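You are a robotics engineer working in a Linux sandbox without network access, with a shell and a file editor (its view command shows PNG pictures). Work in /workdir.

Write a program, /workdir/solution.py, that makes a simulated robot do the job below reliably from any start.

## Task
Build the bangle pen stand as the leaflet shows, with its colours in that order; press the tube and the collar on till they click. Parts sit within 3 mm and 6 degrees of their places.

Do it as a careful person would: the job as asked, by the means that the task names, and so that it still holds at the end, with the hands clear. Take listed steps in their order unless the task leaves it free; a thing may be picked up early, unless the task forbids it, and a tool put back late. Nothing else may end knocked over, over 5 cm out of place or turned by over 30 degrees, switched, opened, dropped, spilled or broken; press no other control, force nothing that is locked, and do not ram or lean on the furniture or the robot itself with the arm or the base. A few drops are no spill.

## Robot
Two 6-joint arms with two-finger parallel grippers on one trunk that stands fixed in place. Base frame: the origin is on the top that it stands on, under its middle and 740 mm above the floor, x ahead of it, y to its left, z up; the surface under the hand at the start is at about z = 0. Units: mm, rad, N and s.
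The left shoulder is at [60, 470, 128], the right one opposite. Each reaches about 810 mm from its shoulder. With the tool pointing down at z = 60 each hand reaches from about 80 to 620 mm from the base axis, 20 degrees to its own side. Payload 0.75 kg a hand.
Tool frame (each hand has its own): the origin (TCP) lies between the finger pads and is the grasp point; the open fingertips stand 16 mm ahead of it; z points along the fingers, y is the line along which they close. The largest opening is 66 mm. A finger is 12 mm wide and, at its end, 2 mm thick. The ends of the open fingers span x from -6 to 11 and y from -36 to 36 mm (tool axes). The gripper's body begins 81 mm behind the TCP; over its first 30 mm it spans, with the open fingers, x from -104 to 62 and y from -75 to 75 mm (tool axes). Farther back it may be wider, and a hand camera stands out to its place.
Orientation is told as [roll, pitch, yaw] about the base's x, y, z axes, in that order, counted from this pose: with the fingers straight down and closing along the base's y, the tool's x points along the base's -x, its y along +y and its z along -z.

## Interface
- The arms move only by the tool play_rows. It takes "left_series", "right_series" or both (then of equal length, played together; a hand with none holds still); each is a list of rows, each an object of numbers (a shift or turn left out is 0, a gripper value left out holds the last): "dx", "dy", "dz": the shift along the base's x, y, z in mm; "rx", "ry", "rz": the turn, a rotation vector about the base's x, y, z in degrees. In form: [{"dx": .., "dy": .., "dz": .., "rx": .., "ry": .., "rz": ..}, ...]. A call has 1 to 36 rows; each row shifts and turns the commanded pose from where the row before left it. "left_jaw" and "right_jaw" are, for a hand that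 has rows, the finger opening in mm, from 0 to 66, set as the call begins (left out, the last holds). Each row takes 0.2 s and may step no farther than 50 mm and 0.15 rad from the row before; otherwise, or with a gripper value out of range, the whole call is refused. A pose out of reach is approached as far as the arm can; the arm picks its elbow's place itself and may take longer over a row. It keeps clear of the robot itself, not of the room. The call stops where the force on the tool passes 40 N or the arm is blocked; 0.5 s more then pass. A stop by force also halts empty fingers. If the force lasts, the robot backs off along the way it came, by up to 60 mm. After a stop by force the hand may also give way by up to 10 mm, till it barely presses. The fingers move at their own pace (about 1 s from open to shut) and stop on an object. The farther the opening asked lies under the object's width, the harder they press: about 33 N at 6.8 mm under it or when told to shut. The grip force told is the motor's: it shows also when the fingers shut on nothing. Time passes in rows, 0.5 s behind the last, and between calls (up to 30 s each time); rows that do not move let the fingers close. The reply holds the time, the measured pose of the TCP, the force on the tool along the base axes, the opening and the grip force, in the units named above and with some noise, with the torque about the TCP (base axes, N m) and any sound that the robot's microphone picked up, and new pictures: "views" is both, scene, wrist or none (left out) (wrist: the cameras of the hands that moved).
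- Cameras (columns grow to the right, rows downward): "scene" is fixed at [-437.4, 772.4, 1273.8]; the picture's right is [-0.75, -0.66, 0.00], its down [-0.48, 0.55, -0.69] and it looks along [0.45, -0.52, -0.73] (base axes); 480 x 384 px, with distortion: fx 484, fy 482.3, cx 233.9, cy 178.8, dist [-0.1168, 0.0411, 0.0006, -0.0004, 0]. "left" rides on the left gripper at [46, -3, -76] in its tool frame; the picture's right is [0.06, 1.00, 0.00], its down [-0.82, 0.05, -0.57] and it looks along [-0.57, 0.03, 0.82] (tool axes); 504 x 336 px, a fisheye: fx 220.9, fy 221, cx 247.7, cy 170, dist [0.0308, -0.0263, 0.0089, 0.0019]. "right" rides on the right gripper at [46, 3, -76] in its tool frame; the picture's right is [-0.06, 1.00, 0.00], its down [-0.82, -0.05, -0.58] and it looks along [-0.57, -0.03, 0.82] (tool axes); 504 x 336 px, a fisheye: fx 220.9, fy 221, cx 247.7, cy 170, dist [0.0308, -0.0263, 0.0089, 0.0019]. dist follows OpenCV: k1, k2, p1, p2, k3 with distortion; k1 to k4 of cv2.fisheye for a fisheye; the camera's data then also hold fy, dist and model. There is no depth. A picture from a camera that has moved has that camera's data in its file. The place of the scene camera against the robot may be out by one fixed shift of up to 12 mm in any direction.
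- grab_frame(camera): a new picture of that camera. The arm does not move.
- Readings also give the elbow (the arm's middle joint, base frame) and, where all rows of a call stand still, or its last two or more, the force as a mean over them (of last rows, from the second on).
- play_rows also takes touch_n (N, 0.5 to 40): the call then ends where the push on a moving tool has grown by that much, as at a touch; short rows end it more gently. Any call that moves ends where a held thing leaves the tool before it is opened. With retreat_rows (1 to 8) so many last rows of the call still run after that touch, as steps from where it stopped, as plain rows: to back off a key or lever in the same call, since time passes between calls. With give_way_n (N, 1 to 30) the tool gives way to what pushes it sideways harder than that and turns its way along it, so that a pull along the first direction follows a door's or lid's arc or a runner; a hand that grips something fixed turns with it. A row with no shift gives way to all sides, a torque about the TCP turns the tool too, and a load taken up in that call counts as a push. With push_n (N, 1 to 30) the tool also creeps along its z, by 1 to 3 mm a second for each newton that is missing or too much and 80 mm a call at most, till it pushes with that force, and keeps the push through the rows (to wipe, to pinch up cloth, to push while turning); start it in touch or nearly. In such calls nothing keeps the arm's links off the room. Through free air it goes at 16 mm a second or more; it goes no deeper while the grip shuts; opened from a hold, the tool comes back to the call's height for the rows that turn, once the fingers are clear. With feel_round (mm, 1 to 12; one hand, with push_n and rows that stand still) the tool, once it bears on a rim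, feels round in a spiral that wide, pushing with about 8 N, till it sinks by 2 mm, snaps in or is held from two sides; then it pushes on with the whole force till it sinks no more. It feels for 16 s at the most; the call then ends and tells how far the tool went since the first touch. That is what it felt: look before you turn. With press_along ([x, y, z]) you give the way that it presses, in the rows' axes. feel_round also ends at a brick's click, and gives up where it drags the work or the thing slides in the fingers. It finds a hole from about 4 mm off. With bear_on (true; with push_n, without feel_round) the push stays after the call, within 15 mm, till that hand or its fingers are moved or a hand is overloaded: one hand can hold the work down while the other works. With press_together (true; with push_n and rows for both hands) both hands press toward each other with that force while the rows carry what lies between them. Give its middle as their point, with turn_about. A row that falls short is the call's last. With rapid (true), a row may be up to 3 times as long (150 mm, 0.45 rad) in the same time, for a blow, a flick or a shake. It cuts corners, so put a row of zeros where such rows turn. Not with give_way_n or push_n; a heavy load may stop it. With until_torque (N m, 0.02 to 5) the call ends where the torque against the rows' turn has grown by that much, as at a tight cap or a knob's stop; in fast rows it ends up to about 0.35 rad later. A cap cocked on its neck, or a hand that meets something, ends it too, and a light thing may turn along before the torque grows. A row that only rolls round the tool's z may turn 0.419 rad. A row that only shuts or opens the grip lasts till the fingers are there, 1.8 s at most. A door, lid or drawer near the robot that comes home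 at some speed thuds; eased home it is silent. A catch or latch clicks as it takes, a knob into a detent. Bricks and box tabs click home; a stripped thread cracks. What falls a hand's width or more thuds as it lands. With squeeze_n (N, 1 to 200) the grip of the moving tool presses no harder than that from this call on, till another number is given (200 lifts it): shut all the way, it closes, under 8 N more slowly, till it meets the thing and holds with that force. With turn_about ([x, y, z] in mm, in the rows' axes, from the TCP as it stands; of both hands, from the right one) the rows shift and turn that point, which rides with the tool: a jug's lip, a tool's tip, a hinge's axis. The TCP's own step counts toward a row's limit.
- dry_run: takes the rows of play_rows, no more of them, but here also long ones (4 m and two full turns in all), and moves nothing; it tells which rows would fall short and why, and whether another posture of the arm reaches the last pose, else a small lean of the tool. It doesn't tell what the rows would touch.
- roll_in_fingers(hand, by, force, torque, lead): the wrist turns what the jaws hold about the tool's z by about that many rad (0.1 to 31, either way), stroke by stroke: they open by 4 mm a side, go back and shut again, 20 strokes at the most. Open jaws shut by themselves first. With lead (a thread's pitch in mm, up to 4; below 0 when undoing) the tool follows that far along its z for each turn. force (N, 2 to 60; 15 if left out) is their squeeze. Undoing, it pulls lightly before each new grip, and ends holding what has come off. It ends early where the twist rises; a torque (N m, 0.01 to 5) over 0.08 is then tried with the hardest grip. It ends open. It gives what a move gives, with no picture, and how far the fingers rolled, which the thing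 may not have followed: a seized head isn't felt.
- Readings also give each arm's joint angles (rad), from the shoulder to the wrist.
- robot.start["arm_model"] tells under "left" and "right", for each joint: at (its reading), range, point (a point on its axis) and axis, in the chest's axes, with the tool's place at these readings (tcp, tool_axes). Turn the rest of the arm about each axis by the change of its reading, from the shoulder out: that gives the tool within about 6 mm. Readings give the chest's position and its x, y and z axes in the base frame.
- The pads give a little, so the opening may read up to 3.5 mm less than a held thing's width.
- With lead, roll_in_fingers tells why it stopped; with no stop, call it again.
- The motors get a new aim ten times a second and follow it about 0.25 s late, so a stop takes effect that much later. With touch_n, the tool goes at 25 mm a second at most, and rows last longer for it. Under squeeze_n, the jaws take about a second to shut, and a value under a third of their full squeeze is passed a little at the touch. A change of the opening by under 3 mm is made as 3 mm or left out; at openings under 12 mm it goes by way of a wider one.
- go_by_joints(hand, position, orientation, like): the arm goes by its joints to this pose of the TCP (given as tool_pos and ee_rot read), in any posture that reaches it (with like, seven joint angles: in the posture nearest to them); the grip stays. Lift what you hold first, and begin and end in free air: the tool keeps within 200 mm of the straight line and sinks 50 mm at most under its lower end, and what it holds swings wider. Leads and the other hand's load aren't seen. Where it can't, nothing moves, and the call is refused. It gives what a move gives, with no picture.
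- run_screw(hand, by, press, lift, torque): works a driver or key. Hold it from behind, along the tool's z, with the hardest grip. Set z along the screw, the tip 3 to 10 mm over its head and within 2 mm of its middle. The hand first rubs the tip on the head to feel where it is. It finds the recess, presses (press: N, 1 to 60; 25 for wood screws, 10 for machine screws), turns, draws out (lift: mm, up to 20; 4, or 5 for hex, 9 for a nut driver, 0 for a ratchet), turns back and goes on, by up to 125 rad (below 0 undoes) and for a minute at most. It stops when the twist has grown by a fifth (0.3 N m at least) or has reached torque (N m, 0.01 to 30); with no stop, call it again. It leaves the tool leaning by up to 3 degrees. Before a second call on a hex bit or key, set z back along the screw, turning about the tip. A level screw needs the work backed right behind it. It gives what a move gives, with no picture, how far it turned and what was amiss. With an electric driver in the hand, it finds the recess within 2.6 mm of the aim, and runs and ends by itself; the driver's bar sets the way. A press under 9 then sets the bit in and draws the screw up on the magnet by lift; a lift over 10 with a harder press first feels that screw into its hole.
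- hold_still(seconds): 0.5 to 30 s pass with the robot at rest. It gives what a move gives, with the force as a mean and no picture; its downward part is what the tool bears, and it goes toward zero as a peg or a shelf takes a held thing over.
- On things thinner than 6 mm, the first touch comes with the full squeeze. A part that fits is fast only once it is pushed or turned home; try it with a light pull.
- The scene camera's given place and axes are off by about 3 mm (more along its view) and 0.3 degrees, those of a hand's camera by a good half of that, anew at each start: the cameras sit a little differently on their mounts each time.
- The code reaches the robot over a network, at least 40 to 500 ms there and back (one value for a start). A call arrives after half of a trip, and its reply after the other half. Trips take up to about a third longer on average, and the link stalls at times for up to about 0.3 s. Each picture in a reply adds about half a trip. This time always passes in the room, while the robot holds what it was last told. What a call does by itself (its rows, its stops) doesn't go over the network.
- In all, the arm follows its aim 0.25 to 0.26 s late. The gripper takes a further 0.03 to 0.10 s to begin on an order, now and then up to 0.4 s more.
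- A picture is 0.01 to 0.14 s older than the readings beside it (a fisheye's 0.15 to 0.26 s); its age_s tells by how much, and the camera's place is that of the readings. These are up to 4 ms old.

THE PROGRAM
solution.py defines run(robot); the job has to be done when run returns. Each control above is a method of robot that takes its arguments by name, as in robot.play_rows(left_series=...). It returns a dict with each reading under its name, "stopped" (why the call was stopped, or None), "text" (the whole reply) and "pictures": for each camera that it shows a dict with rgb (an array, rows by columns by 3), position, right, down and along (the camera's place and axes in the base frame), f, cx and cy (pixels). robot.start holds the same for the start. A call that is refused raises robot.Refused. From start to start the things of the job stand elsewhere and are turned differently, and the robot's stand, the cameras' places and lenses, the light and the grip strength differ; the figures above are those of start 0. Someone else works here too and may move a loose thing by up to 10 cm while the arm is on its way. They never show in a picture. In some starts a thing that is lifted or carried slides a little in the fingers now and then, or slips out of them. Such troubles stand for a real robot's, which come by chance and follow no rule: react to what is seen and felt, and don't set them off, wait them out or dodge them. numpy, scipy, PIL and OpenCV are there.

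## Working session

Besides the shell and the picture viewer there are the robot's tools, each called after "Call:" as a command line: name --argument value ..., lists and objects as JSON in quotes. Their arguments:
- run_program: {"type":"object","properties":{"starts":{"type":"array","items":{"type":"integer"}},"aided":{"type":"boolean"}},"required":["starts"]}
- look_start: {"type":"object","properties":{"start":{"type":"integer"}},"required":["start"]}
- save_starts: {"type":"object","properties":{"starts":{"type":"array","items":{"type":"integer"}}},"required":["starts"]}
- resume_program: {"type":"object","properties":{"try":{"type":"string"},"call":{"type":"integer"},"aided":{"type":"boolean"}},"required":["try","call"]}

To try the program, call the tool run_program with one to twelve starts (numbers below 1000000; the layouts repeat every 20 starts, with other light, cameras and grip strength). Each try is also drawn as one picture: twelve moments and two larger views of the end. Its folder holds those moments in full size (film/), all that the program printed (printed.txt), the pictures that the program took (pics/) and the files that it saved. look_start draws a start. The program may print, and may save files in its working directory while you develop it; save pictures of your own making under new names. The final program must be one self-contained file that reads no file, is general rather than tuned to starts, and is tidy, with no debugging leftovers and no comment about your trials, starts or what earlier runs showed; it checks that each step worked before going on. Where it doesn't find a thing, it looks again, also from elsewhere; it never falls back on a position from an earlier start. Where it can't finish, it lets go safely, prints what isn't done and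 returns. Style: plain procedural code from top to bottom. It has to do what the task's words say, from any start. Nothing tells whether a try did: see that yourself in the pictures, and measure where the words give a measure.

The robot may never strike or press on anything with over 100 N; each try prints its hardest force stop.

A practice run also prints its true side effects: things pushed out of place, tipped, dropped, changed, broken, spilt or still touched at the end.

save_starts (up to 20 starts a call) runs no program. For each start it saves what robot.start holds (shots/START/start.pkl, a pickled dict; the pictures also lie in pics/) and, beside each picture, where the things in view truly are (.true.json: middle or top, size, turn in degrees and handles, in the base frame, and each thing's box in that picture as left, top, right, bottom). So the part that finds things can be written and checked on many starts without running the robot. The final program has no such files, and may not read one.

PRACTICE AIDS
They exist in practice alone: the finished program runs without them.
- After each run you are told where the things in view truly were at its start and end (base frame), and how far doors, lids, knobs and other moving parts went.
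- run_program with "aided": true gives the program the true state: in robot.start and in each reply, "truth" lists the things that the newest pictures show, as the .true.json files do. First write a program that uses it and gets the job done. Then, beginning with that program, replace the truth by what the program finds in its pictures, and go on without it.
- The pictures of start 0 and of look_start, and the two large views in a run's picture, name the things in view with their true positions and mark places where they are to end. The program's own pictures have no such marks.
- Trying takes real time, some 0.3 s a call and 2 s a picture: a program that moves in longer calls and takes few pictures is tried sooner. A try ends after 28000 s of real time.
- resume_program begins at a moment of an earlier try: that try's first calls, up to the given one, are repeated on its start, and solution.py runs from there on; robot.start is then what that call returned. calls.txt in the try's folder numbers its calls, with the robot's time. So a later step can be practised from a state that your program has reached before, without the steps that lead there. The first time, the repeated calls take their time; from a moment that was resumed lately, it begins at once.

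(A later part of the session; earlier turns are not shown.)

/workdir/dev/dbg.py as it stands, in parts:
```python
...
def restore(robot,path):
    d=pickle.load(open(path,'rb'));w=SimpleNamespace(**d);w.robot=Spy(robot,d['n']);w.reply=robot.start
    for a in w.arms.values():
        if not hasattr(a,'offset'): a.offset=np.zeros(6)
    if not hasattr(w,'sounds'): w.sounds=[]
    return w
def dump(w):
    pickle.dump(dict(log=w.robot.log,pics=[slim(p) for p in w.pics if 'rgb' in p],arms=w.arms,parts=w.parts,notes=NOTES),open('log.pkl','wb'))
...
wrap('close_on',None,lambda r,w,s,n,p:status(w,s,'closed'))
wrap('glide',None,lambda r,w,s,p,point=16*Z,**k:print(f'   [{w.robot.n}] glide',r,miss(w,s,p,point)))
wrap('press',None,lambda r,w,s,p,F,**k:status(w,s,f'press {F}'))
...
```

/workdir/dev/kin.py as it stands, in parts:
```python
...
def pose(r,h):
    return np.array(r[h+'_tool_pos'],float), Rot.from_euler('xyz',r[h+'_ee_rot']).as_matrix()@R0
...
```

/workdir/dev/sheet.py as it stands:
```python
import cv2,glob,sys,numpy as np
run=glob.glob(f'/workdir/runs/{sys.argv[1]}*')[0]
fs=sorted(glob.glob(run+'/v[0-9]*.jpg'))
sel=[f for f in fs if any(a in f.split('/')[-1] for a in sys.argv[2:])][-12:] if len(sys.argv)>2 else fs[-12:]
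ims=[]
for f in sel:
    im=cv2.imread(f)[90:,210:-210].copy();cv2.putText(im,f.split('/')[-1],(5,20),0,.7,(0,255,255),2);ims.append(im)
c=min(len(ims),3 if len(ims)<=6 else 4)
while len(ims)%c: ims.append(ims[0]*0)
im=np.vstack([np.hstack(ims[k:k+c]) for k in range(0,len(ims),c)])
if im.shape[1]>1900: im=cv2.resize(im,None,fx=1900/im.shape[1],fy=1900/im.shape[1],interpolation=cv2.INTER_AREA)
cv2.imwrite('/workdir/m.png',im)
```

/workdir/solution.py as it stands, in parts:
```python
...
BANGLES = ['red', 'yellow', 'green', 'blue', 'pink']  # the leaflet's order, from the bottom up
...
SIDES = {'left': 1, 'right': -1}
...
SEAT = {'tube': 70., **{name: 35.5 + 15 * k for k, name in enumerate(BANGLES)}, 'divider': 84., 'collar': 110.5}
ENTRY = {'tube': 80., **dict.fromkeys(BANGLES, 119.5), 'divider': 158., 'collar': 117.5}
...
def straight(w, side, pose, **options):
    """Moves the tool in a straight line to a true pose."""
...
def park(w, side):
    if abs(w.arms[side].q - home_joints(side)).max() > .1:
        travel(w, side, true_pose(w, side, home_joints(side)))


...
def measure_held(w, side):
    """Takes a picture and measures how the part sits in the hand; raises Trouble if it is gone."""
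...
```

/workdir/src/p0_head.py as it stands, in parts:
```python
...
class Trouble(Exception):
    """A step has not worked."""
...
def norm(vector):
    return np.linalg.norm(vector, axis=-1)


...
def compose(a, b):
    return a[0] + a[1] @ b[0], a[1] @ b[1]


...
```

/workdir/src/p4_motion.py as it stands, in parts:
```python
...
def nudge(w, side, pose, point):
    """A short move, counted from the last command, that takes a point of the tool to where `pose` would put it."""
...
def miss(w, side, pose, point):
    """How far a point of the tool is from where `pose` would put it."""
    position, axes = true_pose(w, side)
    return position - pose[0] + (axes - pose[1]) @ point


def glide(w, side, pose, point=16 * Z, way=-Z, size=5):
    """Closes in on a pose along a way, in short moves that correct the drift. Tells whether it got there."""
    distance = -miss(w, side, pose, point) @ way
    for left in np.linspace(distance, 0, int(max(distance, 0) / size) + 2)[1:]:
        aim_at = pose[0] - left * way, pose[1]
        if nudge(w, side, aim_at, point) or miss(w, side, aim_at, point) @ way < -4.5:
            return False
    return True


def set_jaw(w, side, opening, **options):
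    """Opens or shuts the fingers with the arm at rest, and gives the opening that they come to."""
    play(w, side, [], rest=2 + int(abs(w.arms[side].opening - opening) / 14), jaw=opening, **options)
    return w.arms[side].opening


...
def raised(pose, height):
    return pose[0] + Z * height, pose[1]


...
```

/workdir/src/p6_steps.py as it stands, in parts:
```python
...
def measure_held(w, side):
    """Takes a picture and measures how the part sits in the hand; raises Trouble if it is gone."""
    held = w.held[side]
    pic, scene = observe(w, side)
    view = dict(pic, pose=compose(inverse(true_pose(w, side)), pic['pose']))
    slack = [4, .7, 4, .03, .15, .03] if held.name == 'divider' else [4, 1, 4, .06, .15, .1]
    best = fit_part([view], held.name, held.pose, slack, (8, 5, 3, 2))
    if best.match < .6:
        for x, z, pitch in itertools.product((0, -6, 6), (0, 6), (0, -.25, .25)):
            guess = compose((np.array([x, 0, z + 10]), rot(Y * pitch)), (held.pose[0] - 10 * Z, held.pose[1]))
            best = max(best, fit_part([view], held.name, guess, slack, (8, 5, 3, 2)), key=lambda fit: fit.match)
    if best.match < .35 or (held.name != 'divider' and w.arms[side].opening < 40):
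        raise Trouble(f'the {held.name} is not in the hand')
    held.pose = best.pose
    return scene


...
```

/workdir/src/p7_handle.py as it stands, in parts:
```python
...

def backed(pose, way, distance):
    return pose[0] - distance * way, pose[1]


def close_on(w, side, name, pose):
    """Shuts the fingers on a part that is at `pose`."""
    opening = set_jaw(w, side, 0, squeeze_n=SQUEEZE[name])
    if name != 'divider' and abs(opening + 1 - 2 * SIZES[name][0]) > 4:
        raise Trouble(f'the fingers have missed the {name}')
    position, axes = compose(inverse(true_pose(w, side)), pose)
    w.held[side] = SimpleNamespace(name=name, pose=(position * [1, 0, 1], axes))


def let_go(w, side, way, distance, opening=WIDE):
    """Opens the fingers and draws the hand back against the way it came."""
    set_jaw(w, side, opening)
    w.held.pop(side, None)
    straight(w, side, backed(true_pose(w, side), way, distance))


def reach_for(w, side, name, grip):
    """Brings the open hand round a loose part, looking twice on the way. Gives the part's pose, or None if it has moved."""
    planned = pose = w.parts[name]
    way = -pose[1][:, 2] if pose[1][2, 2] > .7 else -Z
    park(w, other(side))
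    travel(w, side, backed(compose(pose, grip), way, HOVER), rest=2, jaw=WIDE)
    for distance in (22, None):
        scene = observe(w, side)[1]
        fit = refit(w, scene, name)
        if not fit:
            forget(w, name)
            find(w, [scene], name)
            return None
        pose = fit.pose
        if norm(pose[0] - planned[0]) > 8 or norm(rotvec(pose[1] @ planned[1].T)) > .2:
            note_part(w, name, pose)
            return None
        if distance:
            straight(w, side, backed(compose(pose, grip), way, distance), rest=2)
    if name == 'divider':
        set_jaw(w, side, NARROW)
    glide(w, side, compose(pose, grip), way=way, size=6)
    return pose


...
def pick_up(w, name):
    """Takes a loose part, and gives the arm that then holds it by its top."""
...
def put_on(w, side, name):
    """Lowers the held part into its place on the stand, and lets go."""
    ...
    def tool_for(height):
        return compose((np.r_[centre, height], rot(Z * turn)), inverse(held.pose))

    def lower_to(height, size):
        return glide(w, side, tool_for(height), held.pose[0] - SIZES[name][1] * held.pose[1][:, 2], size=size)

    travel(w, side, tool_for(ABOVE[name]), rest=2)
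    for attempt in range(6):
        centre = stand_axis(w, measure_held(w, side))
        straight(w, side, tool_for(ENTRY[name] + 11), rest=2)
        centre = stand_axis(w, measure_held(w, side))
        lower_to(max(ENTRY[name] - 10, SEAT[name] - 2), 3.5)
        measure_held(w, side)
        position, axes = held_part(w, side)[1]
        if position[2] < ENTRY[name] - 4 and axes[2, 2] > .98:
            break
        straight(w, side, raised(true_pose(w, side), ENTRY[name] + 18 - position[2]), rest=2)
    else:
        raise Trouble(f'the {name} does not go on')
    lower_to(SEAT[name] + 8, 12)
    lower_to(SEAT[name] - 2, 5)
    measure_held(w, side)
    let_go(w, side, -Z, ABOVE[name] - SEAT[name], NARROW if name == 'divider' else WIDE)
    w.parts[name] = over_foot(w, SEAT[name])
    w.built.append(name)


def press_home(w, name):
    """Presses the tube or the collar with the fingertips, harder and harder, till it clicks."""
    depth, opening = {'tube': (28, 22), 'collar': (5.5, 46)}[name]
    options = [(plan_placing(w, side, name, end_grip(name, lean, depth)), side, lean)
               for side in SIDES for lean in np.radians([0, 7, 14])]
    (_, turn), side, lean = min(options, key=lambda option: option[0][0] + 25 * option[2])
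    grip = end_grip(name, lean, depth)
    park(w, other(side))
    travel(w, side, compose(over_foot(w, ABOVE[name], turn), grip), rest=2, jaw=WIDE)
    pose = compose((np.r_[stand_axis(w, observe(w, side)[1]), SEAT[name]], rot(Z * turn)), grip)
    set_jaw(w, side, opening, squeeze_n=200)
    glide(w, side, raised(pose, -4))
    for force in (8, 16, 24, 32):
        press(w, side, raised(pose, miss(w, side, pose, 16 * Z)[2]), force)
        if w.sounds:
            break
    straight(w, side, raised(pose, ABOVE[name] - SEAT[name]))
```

View /workdir/m.png

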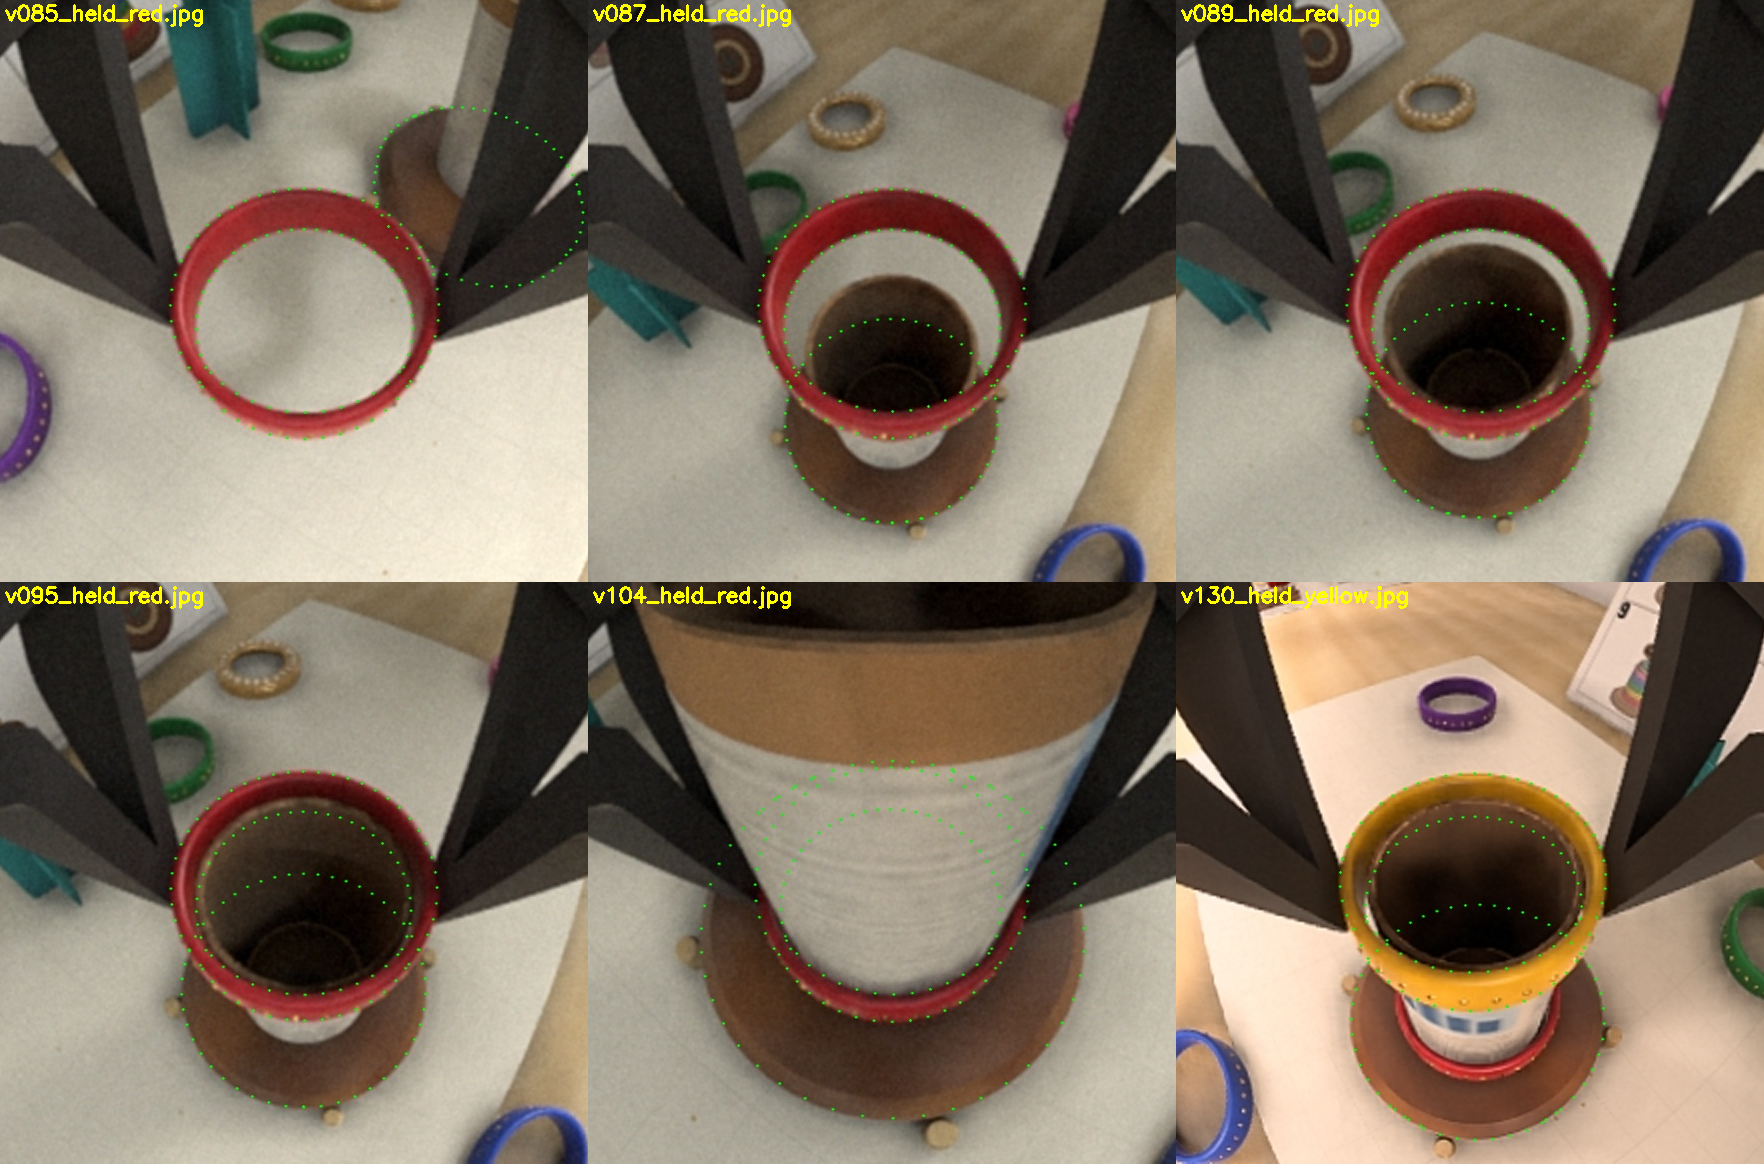

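```bash
cd /workdir; python3 - <<'E'
def sub(f,a,b):
    s=open(f).read();assert s.count(a)==1,(f,a,s.count(a));open(f,'w').write(s.replace(a,b))
f='src/p7_handle.py'
sub(f,"""    lower_to(SEAT[name] - 2, 5)
    measure_held(w, side)
""","""    lower_to(SEAT[name] - 2, 5)
""")
sub(f,"""        straight(w, side, tool_for(ENTRY[name] + 11), rest=2)
""","""        lower_to(ENTRY[name] + 10, 6)
""")
E
cat > dev/res.sh <<'E'
#!/bin/bash
# res.sh RUN TAG : builds solution.py that continues from a checkpoint
cd /workdir
R=$(ls -d runs/$1* | head -1)
cat src/p*.py dev/dbg.py > solution.py
cat >> solution.py <<F
def run(robot):
    w=restore(robot,'/workdir/$R/ck_$2.pkl');tag='$2'
    try:
        if tag.startswith('put_'):
            name=tag[4:];put_on(w,list(w.held)[0],name)
        if tag.startswith(('put_','press_')) and tag.split('_')[1] in('tube','collar'): press_home(w,tag.split('_')[1])
        for name in ['tube']+BANGLES+['divider','collar']:
            if name not in w.built:
                w.sounds=[];put_on(w,pick_up(w,name),name)
                if name in ('tube','collar'): press_home(w,name)
        for side in SIDES: park(w,side)
    finally: dump(w)
F
grep "checkpoint $2 " $R/printed.txt; echo $R
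E
chmod +x dev/res.sh; dev/res.sh 016 put_yellow
```

```text
== checkpoint put_yellow call 118 t 267.6
runs/016_start100
```

Call:
resume_program --try "016_start100" --call 118 --aided true

```text
start 100: the program crashed; ended at 489 s after 129 calls; force stops 0; side effects: none; picture: runs/017_start100/film.png
truly, at the start (base frame, mm): red silk bangle middle [323.0, 157.0, 20.0], turned -19.0 degrees; yellow silk bangle middle [174.0, -173.0, 14.0], turned -24.0 degrees; green silk bangle middle [438.0, -20.0, 20.0], turned 14.0 degrees; blue silk bangle middle [177.0, 63.0, 14.0], turned 64.0 degrees; pink silk bangle middle [280.0, -223.0, 20.0], turned -168.0 degrees; card divider middle [433.0, 65.0, 58.0], turned -107.0 degrees; card tube middle [424.0, 165.0, 37.0], turned 155.0 degrees; pearl collar middle [447.0, -120.0, 18.0], turned 36.0 degrees; round foot middle [303.0, 40.0, 25.0], turned -90.0 degrees; purple silk bangle middle [413.0, 240.0, 20.0], turned -90.0 degrees; cream work board middle [343.0, 40.0, 10.0], turned -90.0 degrees; pen stand leaflet middle [621.0, 24.0, 133.0], turned -86.0 degrees
truly, at the end (base frame, mm): red silk bangle middle [304.0, 41.0, 36.0], turned -23.0 degrees; yellow silk bangle middle [304.0, 41.0, 51.0], turned -54.0 degrees; green silk bangle middle [303.0, 41.0, 66.0], turned 34.0 degrees; blue silk bangle middle [303.0, 41.0, 81.0], turned 91.0 degrees; pink silk bangle middle [303.0, 41.0, 96.0], turned -157.0 degrees; card divider middle [433.0, 65.0, 58.0], turned -107.0 degrees; card tube middle [303.0, 41.0, 70.0], turned 163.0 degrees; pearl collar middle [447.0, -120.0, 18.0], turned 36.0 degrees; round foot middle [303.0, 41.0, 25.0], turned -90.0 degrees; cream work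 board middle [343.0, 40.0, 10.0], turned -90.0 degrees; purple silk bangle middle [413.0, 240.0, 20.0], turned -90.0 degrees; pen stand leaflet middle [621.0, 24.0, 133.0], turned -86.0 degrees
3] w 57.4 ([304.0, 41.0, 138.0], 0, -158.0, [130.0, 145.0])
   axis [0.1 0.6]
   [219] glide True [ 0.8 -0.3  1.3]
  [220] held r pink [-0.4 -1.2 10.6] ax[ -7.1   0.  -56.9] m0.93 v0.83 | rel [  0.7   0.  131. ] ax[ 0.5  0.6 57.3] w 57.4 ([304.0, 40.0, 130.0], 0, -158.0, [122.0, 138.0])
   axis [-0.   0.3]
   [227] glide True [0.1 0.2 0.8]
  [228] held r pink [-1.  -1.2 10.8] ax[ -9.9   0.8 -56.4] m0.66 v0.81 | rel [  0.5   1.2 109.9] ax[ 1.2  3.3 57.2] w 57.4 ([303.0, 41.0, 109.0], 3, -158.0, [99.0, 119.0])
   [229] glide True [-0.   0.3  0.4]
   [232] glide True [-0.2  0.1  2.8]
== checkpoint divider call 234 t 451.3
  reach left divider lean 0
  [237] refit divider ('[434.   68.7  57.1] ax[-0.2  0.2 57.3]', array([ 0.1,  1. , -1.2]), 0.78, 0.99) ([433.0, 65.0, 58.0], 0, -107.0, [12.0, 104.0])
  [237] refit divider ('[434.   68.7  57.1] ax[-0.2  0.2 57.3]', array([ 0.1,  1. , -1.2]), 0.78, 0.99) ([433.0, 65.0, 58.0], 0, -107.0, [12.0, 104.0])
  [239] refit divider ('[433.8  68.5  57.7] ax[-0.   0.1 57.3]', array([-0. ,  0.8, -0.6]), 0.8, 0.99) ([433.0, 65.0, 58.0], 0, -107.0, [12.0, 104.0])
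  [239] refit divider ('[433.8  68.5  57.7] ax[-0.   0.1 57.3]', array([-0. ,  0.8, -0.6]), 0.8, 0.99) ([433.0, 65.0, 58.0], 0, -107.0, [12.0, 104.0])
   [241] glide False [ 2.2 -0.6 22. ]
   closed [242] tcp [422.4  71.  127.2] lag [-1.5  2.1 -8.2] F [-1.4, 1.2, 1.3] w 0.0 5.5
  [244] held l divider [-8.9 -1.2 80.8] ax[  3.5  -1.5 -57.2] m0.45 v0.69 | rel [128.3  25.6  95.3] ax[-4.4  0.1 57.1] w 0.0 ([433.0, 65.0, 58.0], 0, -107.0, [12.0, 104.0])
== checkpoint put_divider call 244 t 473.7
   XX measure_held the divider is not in the hand
Traceback (most recent call last):
  File "solution.py", line 1373, in run
    w.sounds=[];put_on(w,pick_up(w,name),name)
                ~~~~~~^^^^^^^^^^^^^^^^^^^^^^^^
  File "solution.py", line 1323, in g
    try: r=f(*a,**k)
           ~^^^^^^^^
  File "solution.py", line 1226, in put_on
    centre = stand_axis(w, measure_held(w, side))
                           ~~~~~~~~~~~~^^^^^^^^^
  File "solution.py", line 1323, in g
    try: r=f(*a,**k)
           ~^^^^^^^^
  File "solution.py", line 1102, in measure_held
    raise Trouble(f'the {held.name} is not in the hand')
<run_path>.Trouble: the divider is not in the hand
```

```bash
cd /workdir; grep -v "axis\|refit" runs/017_start100/printed.txt | head -64 | cut -c1-200
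```

```text
== checkpoint put_yellow call 118 t 267.6
  [120] held r yellow [-2.4 -1.  11.3] ax[ -7.9  -0.2 -56.8] m0.82 v0.81 | rel [  2.2  -0.9 141. ] ax[ 0.3  0.  57.3] w 58.1 ([305.0, 39.0, 140.0], 0, -53.0, [133.0, 148.0])
   [122] glide True [-0.3  1.4 -0. ]
  [123] held r yellow [-2.1 -1.4 11.5] ax[ -7.8   0.  -56.8] m0.86 v0.81 | rel [ -0.4   1.7 128.9] ax[ 0.1 -0.1 57.3] w 58.1 ([302.0, 42.0, 128.0], 0, -53.0, [121.0, 136.0])
   [129] glide True [0.4 1.2 0.8]
  [130] held r yellow [-2.4 -1.  11.8] ax[ -7.3   0.1 -56.8] m0.60 v0.81 | rel [ -0.1   2.  109.7] ax[-0.2  0.1 57.3] w 58.1 ([303.0, 42.0, 109.0], 1, -53.0, [102.0, 117.0])
   [135] glide True [-0.3  0.2  2.3]
   [138] glide True [0.7 0.3 2.2]
== checkpoint green call 140 t 303.7
  reach right green lean 7
   [148] glide True [-0.8 -0.3  0.2]
   closed [149] tcp [437.1 -18.1  32.2] lag [-3.   0.2 -9.8] F [-2.8, -3.1, 4.3] w 57.1 13.0
  [151] held r green [-0.9 -1.5 12.5] ax[ -6.2  -0.3 -57. ] m0.80 v0.83 | rel [137.9 -58.1  77.7] ax[-0.4 -0.4 57.3] w 57.1 ([441.0, -18.0, 78.0], 1, 14.0, [70.0, 86.0])
== checkpoint put_green call 151 t 321.8
  [153] held r green [-0.9 -0.8 12.4] ax[ -6.4  -0.  -56.9] m0.75 v0.82 | rel [ -3.2   1.9 139.8] ax[-0.1 -0.1 57.3] w 57.1 ([299.0, 42.0, 139.0], 0, 34.0, [131.0, 147.0])
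   [154] glide False [ 1.7  0.5 10.2]
  [155] held r green [-0.9 -1.  12.4] ax[ -6.4  -0.2 -56.9] m0.73 v0.84 | rel [  1.7   1.  139.8] ax[-0.2 -0.5 57.3] w 57.1 ([304.0, 41.0, 139.0], 1, 34.0, [131.0, 147.0])
   [164] glide True [-0.1 -0.  -1.9]
  [165] held r green [-1.1 -1.  12.7] ax[ -6.1  -0.2 -57. ] m0.58 v0.83 | rel [ -0.    0.7 107.2] ax[-0.1 -0.6 57.3] w 57.1 ([303.0, 41.0, 107.0], 1, 34.0, [99.0, 115.0])
   [168] glide True [-0.1 -0.3  0.1]
   [171] glide True [0.2 0.6 2.5]
== checkpoint blue call 173 t 355.1
  reach left blue lean 0
   [182] glide True [ 0.2  0.2 -0.3]
   closed [183] tcp [175.8  65.4  25. ] lag [-0.2  1.1 -5. ] F [-0.4, -1.9, 4.3] w 57.8 14.1
  [185] held l blue [ 0.   0.1 11.1] ax[ -1.8   1.  -57.3] m0.72 v0.87 | rel [-124.4   22.1   65.5] ax[-12.4  -0.   55.9] w 57.8 ([179.0, 63.0, 65.0], 13, 64.0, [49.0, 81.0])
== checkpoint put_blue call 185 t 378.2
  [187] held l blue [-0.1 -1.1 10.7] ax[ -2.1   0.6 -57.3] m0.87 v0.82 | rel [  2.3  -0.3 139.6] ax[-0.4 -0.6 57.3] w 57.8 ([306.0, 40.0, 139.0], 1, 92.0, [131.0, 147.0])
   [189] glide True [-1.3 -0.1  1. ]
  [190] held l blue [-0.6 -0.9 11.1] ax[ -1.8   0.  -57.3] m0.84 v0.84 | rel [ -1.    0.2 129.8] ax[-0.6 -0.6 57.3] w 57.8 ([302.0, 41.0, 130.0], 0, 92.0, [122.0, 137.0])
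   [196] glide True [ 0.8 -1.  -0. ]
  [197] held l blue [-0.1 -0.8 10.9] ax[ -1.2   0.3 -57.3] m0.57 v0.84 | rel [  0.6  -0.3 109.3] ax[-0.7 -0.  57.3] w 57.8 ([304.0, 40.0, 109.0], 0, 91.0, [101.0, 117.0])
   [199] glide True [ 0.3 -0.5 -0.3]
   [201] glide True [ 0.3 -0.9  2.4]
== checkpoint pink call 203 t 402.7
  reach right pink lean 7
   [212] glide True [-0.   0.4 -0.4]
   closed [213] tcp [ 279.2 -221.7   30.6] lag [-2.3  0.5 -3.8] F [1.5, 1.4, 5.1] w 57.4 14.1
  [215] held r pink [-0.8 -1.2 10.9] ax[ -7.   -0.  -56.9] m0.93 v0.82 | rel [ -21.3 -262.8   72.9] ax[ 0.1 -0.1 57.3] w 57.4 ([281.0, -222.0, 72.0], 0, -168.0, [65.0, 80.0])
== checkpoint put_pink call 215 t 423.1
  [217] held r pink [-0.7 -1.2 10.8] ax[ -7.1   0.  -56.9] m0.91 v0.82 | rel [  1.4   0.6 138.5] ax[ 0.4  0.5 57.3] w 57.4 ([304.0, 41.0, 138.0], 0, -158.0, [130.0, 145.0])
   [219] glide True [ 0.8 -0.3  1.3]
  [220] held r pink [-0.4 -1.2 10.6] ax[ -7.1   0.  -56.9] m0.93 v0.83 | rel [  0.7   0.  131. ] ax[ 0.5  0.6 57.3] w 57.4 ([304.0, 40.0, 130.0], 0, -158.0, [122.0, 138.0])
   [227] glide True [0.1 0.2 0.8]
  [228] held r pink [-1.  -1.2 10.8] ax[ -9.9   0.8 -56.4] m0.66 v0.81 | rel [  0.5   1.2 109.9] ax[ 1.2  3.3 57.2] w 57.4 ([303.0, 41.0, 109.0], 3, -158.0, [99.0, 119.0])
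   [229] glide True [-0.   0.3  0.4]
   [232] glide True [-0.2  0.1  2.8]
== checkpoint divider call 234 t 451.3
  reach left divider lean 0
   [241] glide False [ 2.2 -0.6 22. ]
   closed [242] tcp [422.4  71.  127.2] lag [-1.5  2.1 -8.2] F [-1.4, 1.2, 1.3] w 0.0 5.5
  [244] held l divider [-8.9 -1.2 80.8] ax[  3.5  -1.5 -57.2] m0.45 v0.69 | rel [128.3  25.6  95.3] ax[-4.4  0.1 57.1] w 0.0 ([433.0, 65.0, 58.0], 0, -107.0, [12.0, 104.0])
== checkpoint put_divider call 244 t 473.7
   XX measure_held the divider is not in the hand
Traceback (most recent call last):
  File "solution.py", line 1373, in run
    w.sounds=[];put_on(w,pick_up(w,name),name)
                ~~~~~~^^^^^^^^^^^^^^^^^^^^^^^^
  File "solution.py", line 1323, in g
    try: r=f(*a,**k)
```

```bash
cd /workdir; python3 - <<'E'
def sub(f,a,b):
    s=open(f).read();assert s.count(a)==1,(f,a,s.count(a));open(f,'w').write(s.replace(a,b))
f='src/p4_motion.py'
s=open(f).read()
a=s.index('def glide(');b=s.index('def set_jaw(')
s=s[:a]+'''def backed(pose, way, distance):
    return pose[0] - distance * way, pose[1]


def glide(w, side, pose, point=16 * Z, way=-Z, size=5):
    """Closes in on a pose along a way, in short moves that correct the drift. Gives how far short of it the tool stays."""
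    stalled, corrections = 0, 0
    off = miss(w, side, pose, point)
    while stalled < 9 and corrections < 3 and (off @ way < -1.5 or norm(np.cross(off, way)) > 1.3):
        left = -off @ way
        step = size if left > size + 1.5 else max(left, 0)
        stopped = nudge(w, side, backed(pose, way, left - step), point)
        off = miss(w, side, pose, point)
        advance = left + off @ way
        stalled = 9 if stopped else 0 if advance > .6 * step else stalled + step - advance
        corrections += step < 1.5
    return -off @ way


'''+s[b:]
open(f,'w').write(s)
f='src/p7_handle.py'
sub(f,'''def backed(pose, way, distance):
    return pose[0] - distance * way, pose[1]


''','')
sub(f,'''    glide(w, side, compose(pose, grip), way=way, size=6)
    return pose
''','''    if glide(w, side, compose(pose, grip), way=way, size=6) > 4:
        raise Trouble(f'something stops the fingers above the {name}')
    return pose
''')
sub(f,"    lower_to(SEAT[name] - 2, 5)\n","    lower_to(SEAT[name] - .5, 5)\n")
sub(f,"max(ENTRY[name] - 10, SEAT[name] - 2), 3.5)","max(ENTRY[name] - 10, SEAT[name]), 4)")
sub(f,"glide(w, side, raised(pose, -4))","glide(w, side, raised(pose, -2))")
f='src/p6_steps.py'
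sub(f,"""    if best.match < .35 or (""","""    if best.match < .4 or norm(best.pose[0] - held.pose[0]) > 20 or (""")
sub('dev/dbg.py',"glide',r,miss","glide %.1f'%r,miss")
E
sed -i "s/print(f'   \[{w.robot.n}\] glide %.1f'%r/print(f'   [{w.robot.n}] glide {r:.1f}'/" dev/dbg.py; dev/res.sh 017 divider
```

```text
== checkpoint divider call 234 t 451.3
runs/017_start100
```

Call:
resume_program --try "017_start100" --call 234 --aided true

```text
start 100: the program ran to its end; ended at 636 s after 117 calls; force stops 0; side effects: none; picture: runs/018_start100/film.png
truly, at the start (base frame, mm): red silk bangle middle [323.0, 157.0, 20.0], turned -19.0 degrees; yellow silk bangle middle [174.0, -173.0, 14.0], turned -24.0 degrees; green silk bangle middle [438.0, -20.0, 20.0], turned 14.0 degrees; blue silk bangle middle [177.0, 63.0, 14.0], turned 64.0 degrees; pink silk bangle middle [280.0, -223.0, 20.0], turned -168.0 degrees; card divider middle [433.0, 65.0, 58.0], turned -107.0 degrees; card tube middle [424.0, 165.0, 37.0], turned 155.0 degrees; pearl collar middle [447.0, -120.0, 18.0], turned 36.0 degrees; round foot middle [303.0, 40.0, 25.0], turned -90.0 degrees; purple silk bangle middle [413.0, 240.0, 20.0], turned -90.0 degrees; cream work board middle [343.0, 40.0, 10.0], turned -90.0 degrees; pen stand leaflet middle [621.0, 24.0, 133.0], turned -86.0 degrees
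truly, at the end (base frame, mm): red silk bangle middle [304.0, 43.0, 36.0], turned -24.0 degrees; yellow silk bangle middle [304.0, 43.0, 51.0], turned -54.0 degrees; green silk bangle middle [304.0, 43.0, 66.0], turned 33.0 degrees; blue silk bangle middle [303.0, 43.0, 81.0], turned 86.0 degrees; pink silk bangle middle [303.0, 43.0, 96.0], turned -157.0 degrees; card divider middle [303.0, 43.0, 84.0], turned 179.0 degrees; card tube middle [303.0, 43.0, 70.0], turned 163.0 degrees; pearl collar middle [303.0, 43.0, 110.0], turned 62.0 degrees; purple silk bangle middle [413.0, 240.0, 20.0], turned -90.0 degrees; round foot middle [303.0, 43.0, 25.0], turned -91.0 degrees; cream work board middle [343.0, 40.0, 10.0], turned -90.0 degrees; thin bangle middle [258.0, 720.0, 18.0], turned -90.0 degrees; bangle rest middle [258.0, 720.0, 8.0], turned -90.0 degrees
 146.  -161.    71.7] ax[-0.9 -1.  57.3] w 57.8 ([450.0, -121.0, 69.0], 0, 36.0, [64.0, 75.0])
== checkpoint put_collar call 282 t 537.6
  [284] held r collar [-1.9 -0.7 10.9] ax[ -6.3  -0.4 -57. ] m0.77 v0.87 | rel [ -0.4   1.2 157.7] ax[ 0.4 -0.  57.3] w 57.8 ([302.0, 42.0, 155.0], 1, 66.0, [149.0, 161.0])
   axis [-0.2  1.8]
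   [290] glide 0.8 [-0.9 -0.3  0.8]
  [291] held r collar [-2.  -0.6 10.8] ax[ -6.1   0.2 -57. ] m0.82 v0.87 | rel [ -1.1   1.6 128.4] ax[-0.5 -0.5 57.3] w 57.8 ([302.0, 42.0, 126.0], 0, 66.0, [120.0, 131.0])
   axis [-0.3  1.9]
   [299] glide 0.7 [0.4 0.6 0.7]
  [300] held r collar [-1.9 -0.7  8.2] ax[ -7.5  -0.1 -56.8] m0.77 v0.85 | rel [  0.    2.  113.6] ax[-0.2 -0.8 57.3] w 57.8 ([303.0, 43.0, 111.0], 0, 64.0, [105.0, 116.0])
  [302] held r collar [-2.1 -0.9  8. ] ax[ -7.4  -0.1 -56.8] m0.81 v0.85 | rel [  1.    3.4 133.5] ax[-0.1 -0.9 57.3] w 57.8 ([304.0, 44.0, 130.0], 0, 65.0, [125.0, 136.0])
   axis [0.1 2.7]
   [303] glide -3.0 [ 0.3  0.3 -3. ]
  [304] held r collar [-1.9 -0.6  8.3] ax[ -7.4  -0.1 -56.8] m0.87 v0.85 | rel [  0.1   2.8 124.2] ax[ 0.1 -0.7 57.3] w 57.8 ([303.0, 44.0, 122.0], 0, 65.0, [116.0, 127.0])
   axis [-0.2  2.6]
   [312] glide 1.4 [0.5 0.1 1.4]
  [313] held r collar [-2.1 -0.7  6.7] ax[ -8.7   0.1 -56.6] m0.81 v0.84 | rel [  0.2   2.3 113.6] ax[-0.2 -0.7 57.3] w 57.4 ([303.0, 43.0, 111.0], 0, 63.0, [105.0, 116.0])
  [315] held r collar [-1.6 -0.6  6.7] ax[ -8.8   0.3 -56.6] m0.82 v0.84 | rel [  0.5   3.  136.1] ax[-0.2 -0.6 57.3] w 57.4 ([304.0, 44.0, 133.0], 0, 63.0, [128.0, 139.0])
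   axis [-0.   2.7]
   [316] glide -0.0 [ 0.2  0.2 -0. ]
  [317] held r collar [-1.8 -0.9  6.7] ax[ -8.6   0.3 -56.6] m0.80 v0.84 | rel [  0.4   2.9 127.6] ax[-0.  -0.9 57.3] w 57.4 ([303.0, 44.0, 125.0], 0, 63.0, [119.0, 131.0])
   axis [0.1 2.6]
   [325] glide 2.8 [0.3 0.2 2.8]
  [326] held r collar [-1.5 -0.8  6.4] ax[ -9.8   0.5 -56.4] m0.80 v0.83 | rel [  0.1   2.2 113.4] ax[-0.7 -0.9 57.3] w 57.4 ([303.0, 43.0, 111.0], 0, 62.0, [105.0, 116.0])
   [326] glide -5.1 [ 0.  -0.2 -5.1]
   [329] glide 2.9 [0.1 0.3 2.9]
== checkpoint press_collar call 331 t 600.6
   axis [-0.   2.6]
   [346] glide 4.0 [ 0.9 -0.5  4. ]
   press 8 [347] tcp [303.9  46.2 132.6] lag [ 1.6 -2.3  3.9] F [-2.3, 5.1, 11.8] w 45.9 0.0
   press 16 [348] tcp [303.8  46.5 132.4] lag [ 3.  -4.6 13. ] F [-0.2, 1.2, 16.4] w 45.9 0.1
   !![349] None | heard: snap
   press 24 [349] tcp [304.1  46.2 131.4] lag [ 5.  -7.7 21.1] F [3.8, -5.9, 26.7] w 45.9 0.1
```

```bash
cd /workdir; grep -v "refit" runs/018_start100/printed.txt | head -34 | cut -c1-200; python3 dev/sheet.py 018 held_div v284 v291 v300
```

```text
== checkpoint divider call 234 t 451.4
  reach left divider lean 0
   [244] glide -1.2 [ 0.   0.4 -1.2]
   closed [245] tcp [419.8  74.5 103.2] lag [ -1.4   3.  -23.6] F [-1.7, 0.2, -0.5] w 1.0 30.7
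  [247] held l divider [-13.1  -2.4  44.8] ax[  0.8   0.3 -57.3] m0.89 v0.51 | rel [127.7  25.4 106.5] ax[-0.4  0.5 57.3] w 1.0 ([431.0, 65.0, 107.0], 1, -107.0, [61.0, 153.0])
== checkpoint put_divider call 247 t 478.0
  [250] held l divider [-13.8  -0.4  48.1] ax[  0.9   0.1 -57.3] m0.98 v0.54 | rel [  0.9  -0.2 175. ] ax[-0.3 -0.2 57.3] w 1.0 ([304.0, 42.0, 179.0], 1, 180.0, [133.0, 225.0])
   axis [-0.1 -0.3]
   [254] glide -2.7 [ 0.3 -0.2 -2.7]
  [255] held l divider [-14.   -0.   46.8] ax[  0.1   0.5 -57.3] m1.00 v0.50 | rel [ -0.3   0.5 166.8] ax[-0.3  0.1 57.3] w 1.0 ([303.0, 43.0, 170.0], 0, 180.0, [123.0, 216.0])
   axis [-0.1 -0.2]
   [260] glide -0.6 [-0.4 -0.5 -0.6]
  [261] held l divider [-14.3   0.1  47.1] ax[  0.3   0.1 -57.3] m0.83 v0.51 | rel [ -0.8  -0.6 147.1] ax[-0.8  0.5 57.3] w 1.0 ([302.0, 42.0, 150.0], 1, 179.0, [104.0, 197.0])
   [266] glide -1.3 [ 0.4  0.1 -1.3]
   [268] glide -0.4 [ 0.  -0.1 -0.4]
== checkpoint collar call 270 t 516.7
  reach right collar lean 7
   [279] glide -0.2 [ 0.3 -0.1 -0.2]
   closed [280] tcp [ 445.1 -119.5   30.4] lag [-4.3  2.2 -7.1] F [-1.1, -0.6, 3.9] w 57.8 13.8
  [282] held r collar [-1.9 -1.2 10.9] ax[ -5.7  -0.1 -57. ] m0.67 v0.87 | rel [ 146.  -161.    71.7] ax[-0.9 -1.  57.3] w 57.8 ([450.0, -121.0, 69.0], 0, 36.0, [64.0, 75.0])
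== checkpoint put_collar call 282 t 537.6
  [284] held r collar [-1.9 -0.7 10.9] ax[ -6.3  -0.4 -57. ] m0.77 v0.87 | rel [ -0.4   1.2 157.7] ax[ 0.4 -0.  57.3] w 57.8 ([302.0, 42.0, 155.0], 1, 66.0, [149.0, 161.0])
   axis [-0.2  1.8]
   [290] glide 0.8 [-0.9 -0.3  0.8]
  [291] held r collar [-2.  -0.6 10.8] ax[ -6.1   0.2 -57. ] m0.82 v0.87 | rel [ -1.1   1.6 128.4] ax[-0.5 -0.5 57.3] w 57.8 ([302.0, 42.0, 126.0], 0, 66.0, [120.0, 131.0])
   axis [-0.3  1.9]
   [299] glide 0.7 [0.4 0.6 0.7]
  [300] held r collar [-1.9 -0.7  8.2] ax[ -7.5  -0.1 -56.8] m0.77 v0.85 | rel [  0.    2.  113.6] ax[-0.2 -0.8 57.3] w 57.8 ([303.0, 43.0, 111.0], 0, 64.0, [105.0, 116.0])
  [302] held r collar [-2.1 -0.9  8. ] ax[ -7.4  -0.1 -56.8] m0.81 v0.85 | rel [  1.    3.4 133.5] ax[-0.1 -0.9 57.3] w 57.8 ([304.0, 44.0, 130.0], 0, 65.0, [125.0, 136.0])
   axis [0.1 2.7]
   [303] glide -3.0 [ 0.3  0.3 -3. ]
  [304] held r collar [-1.9 -0.6  8.3] ax[ -7.4  -0.1 -56.8] m0.87 v0.85 | rel [  0.1   2.8 124.2] ax[ 0.1 -0.7 57.3] w 57.8 ([303.0, 44.0, 122.0], 0, 65.0, [116.0, 127.0])
   axis [-0.2  2.6]
   [312] glide 1.4 [0.5 0.1 1.4]
```

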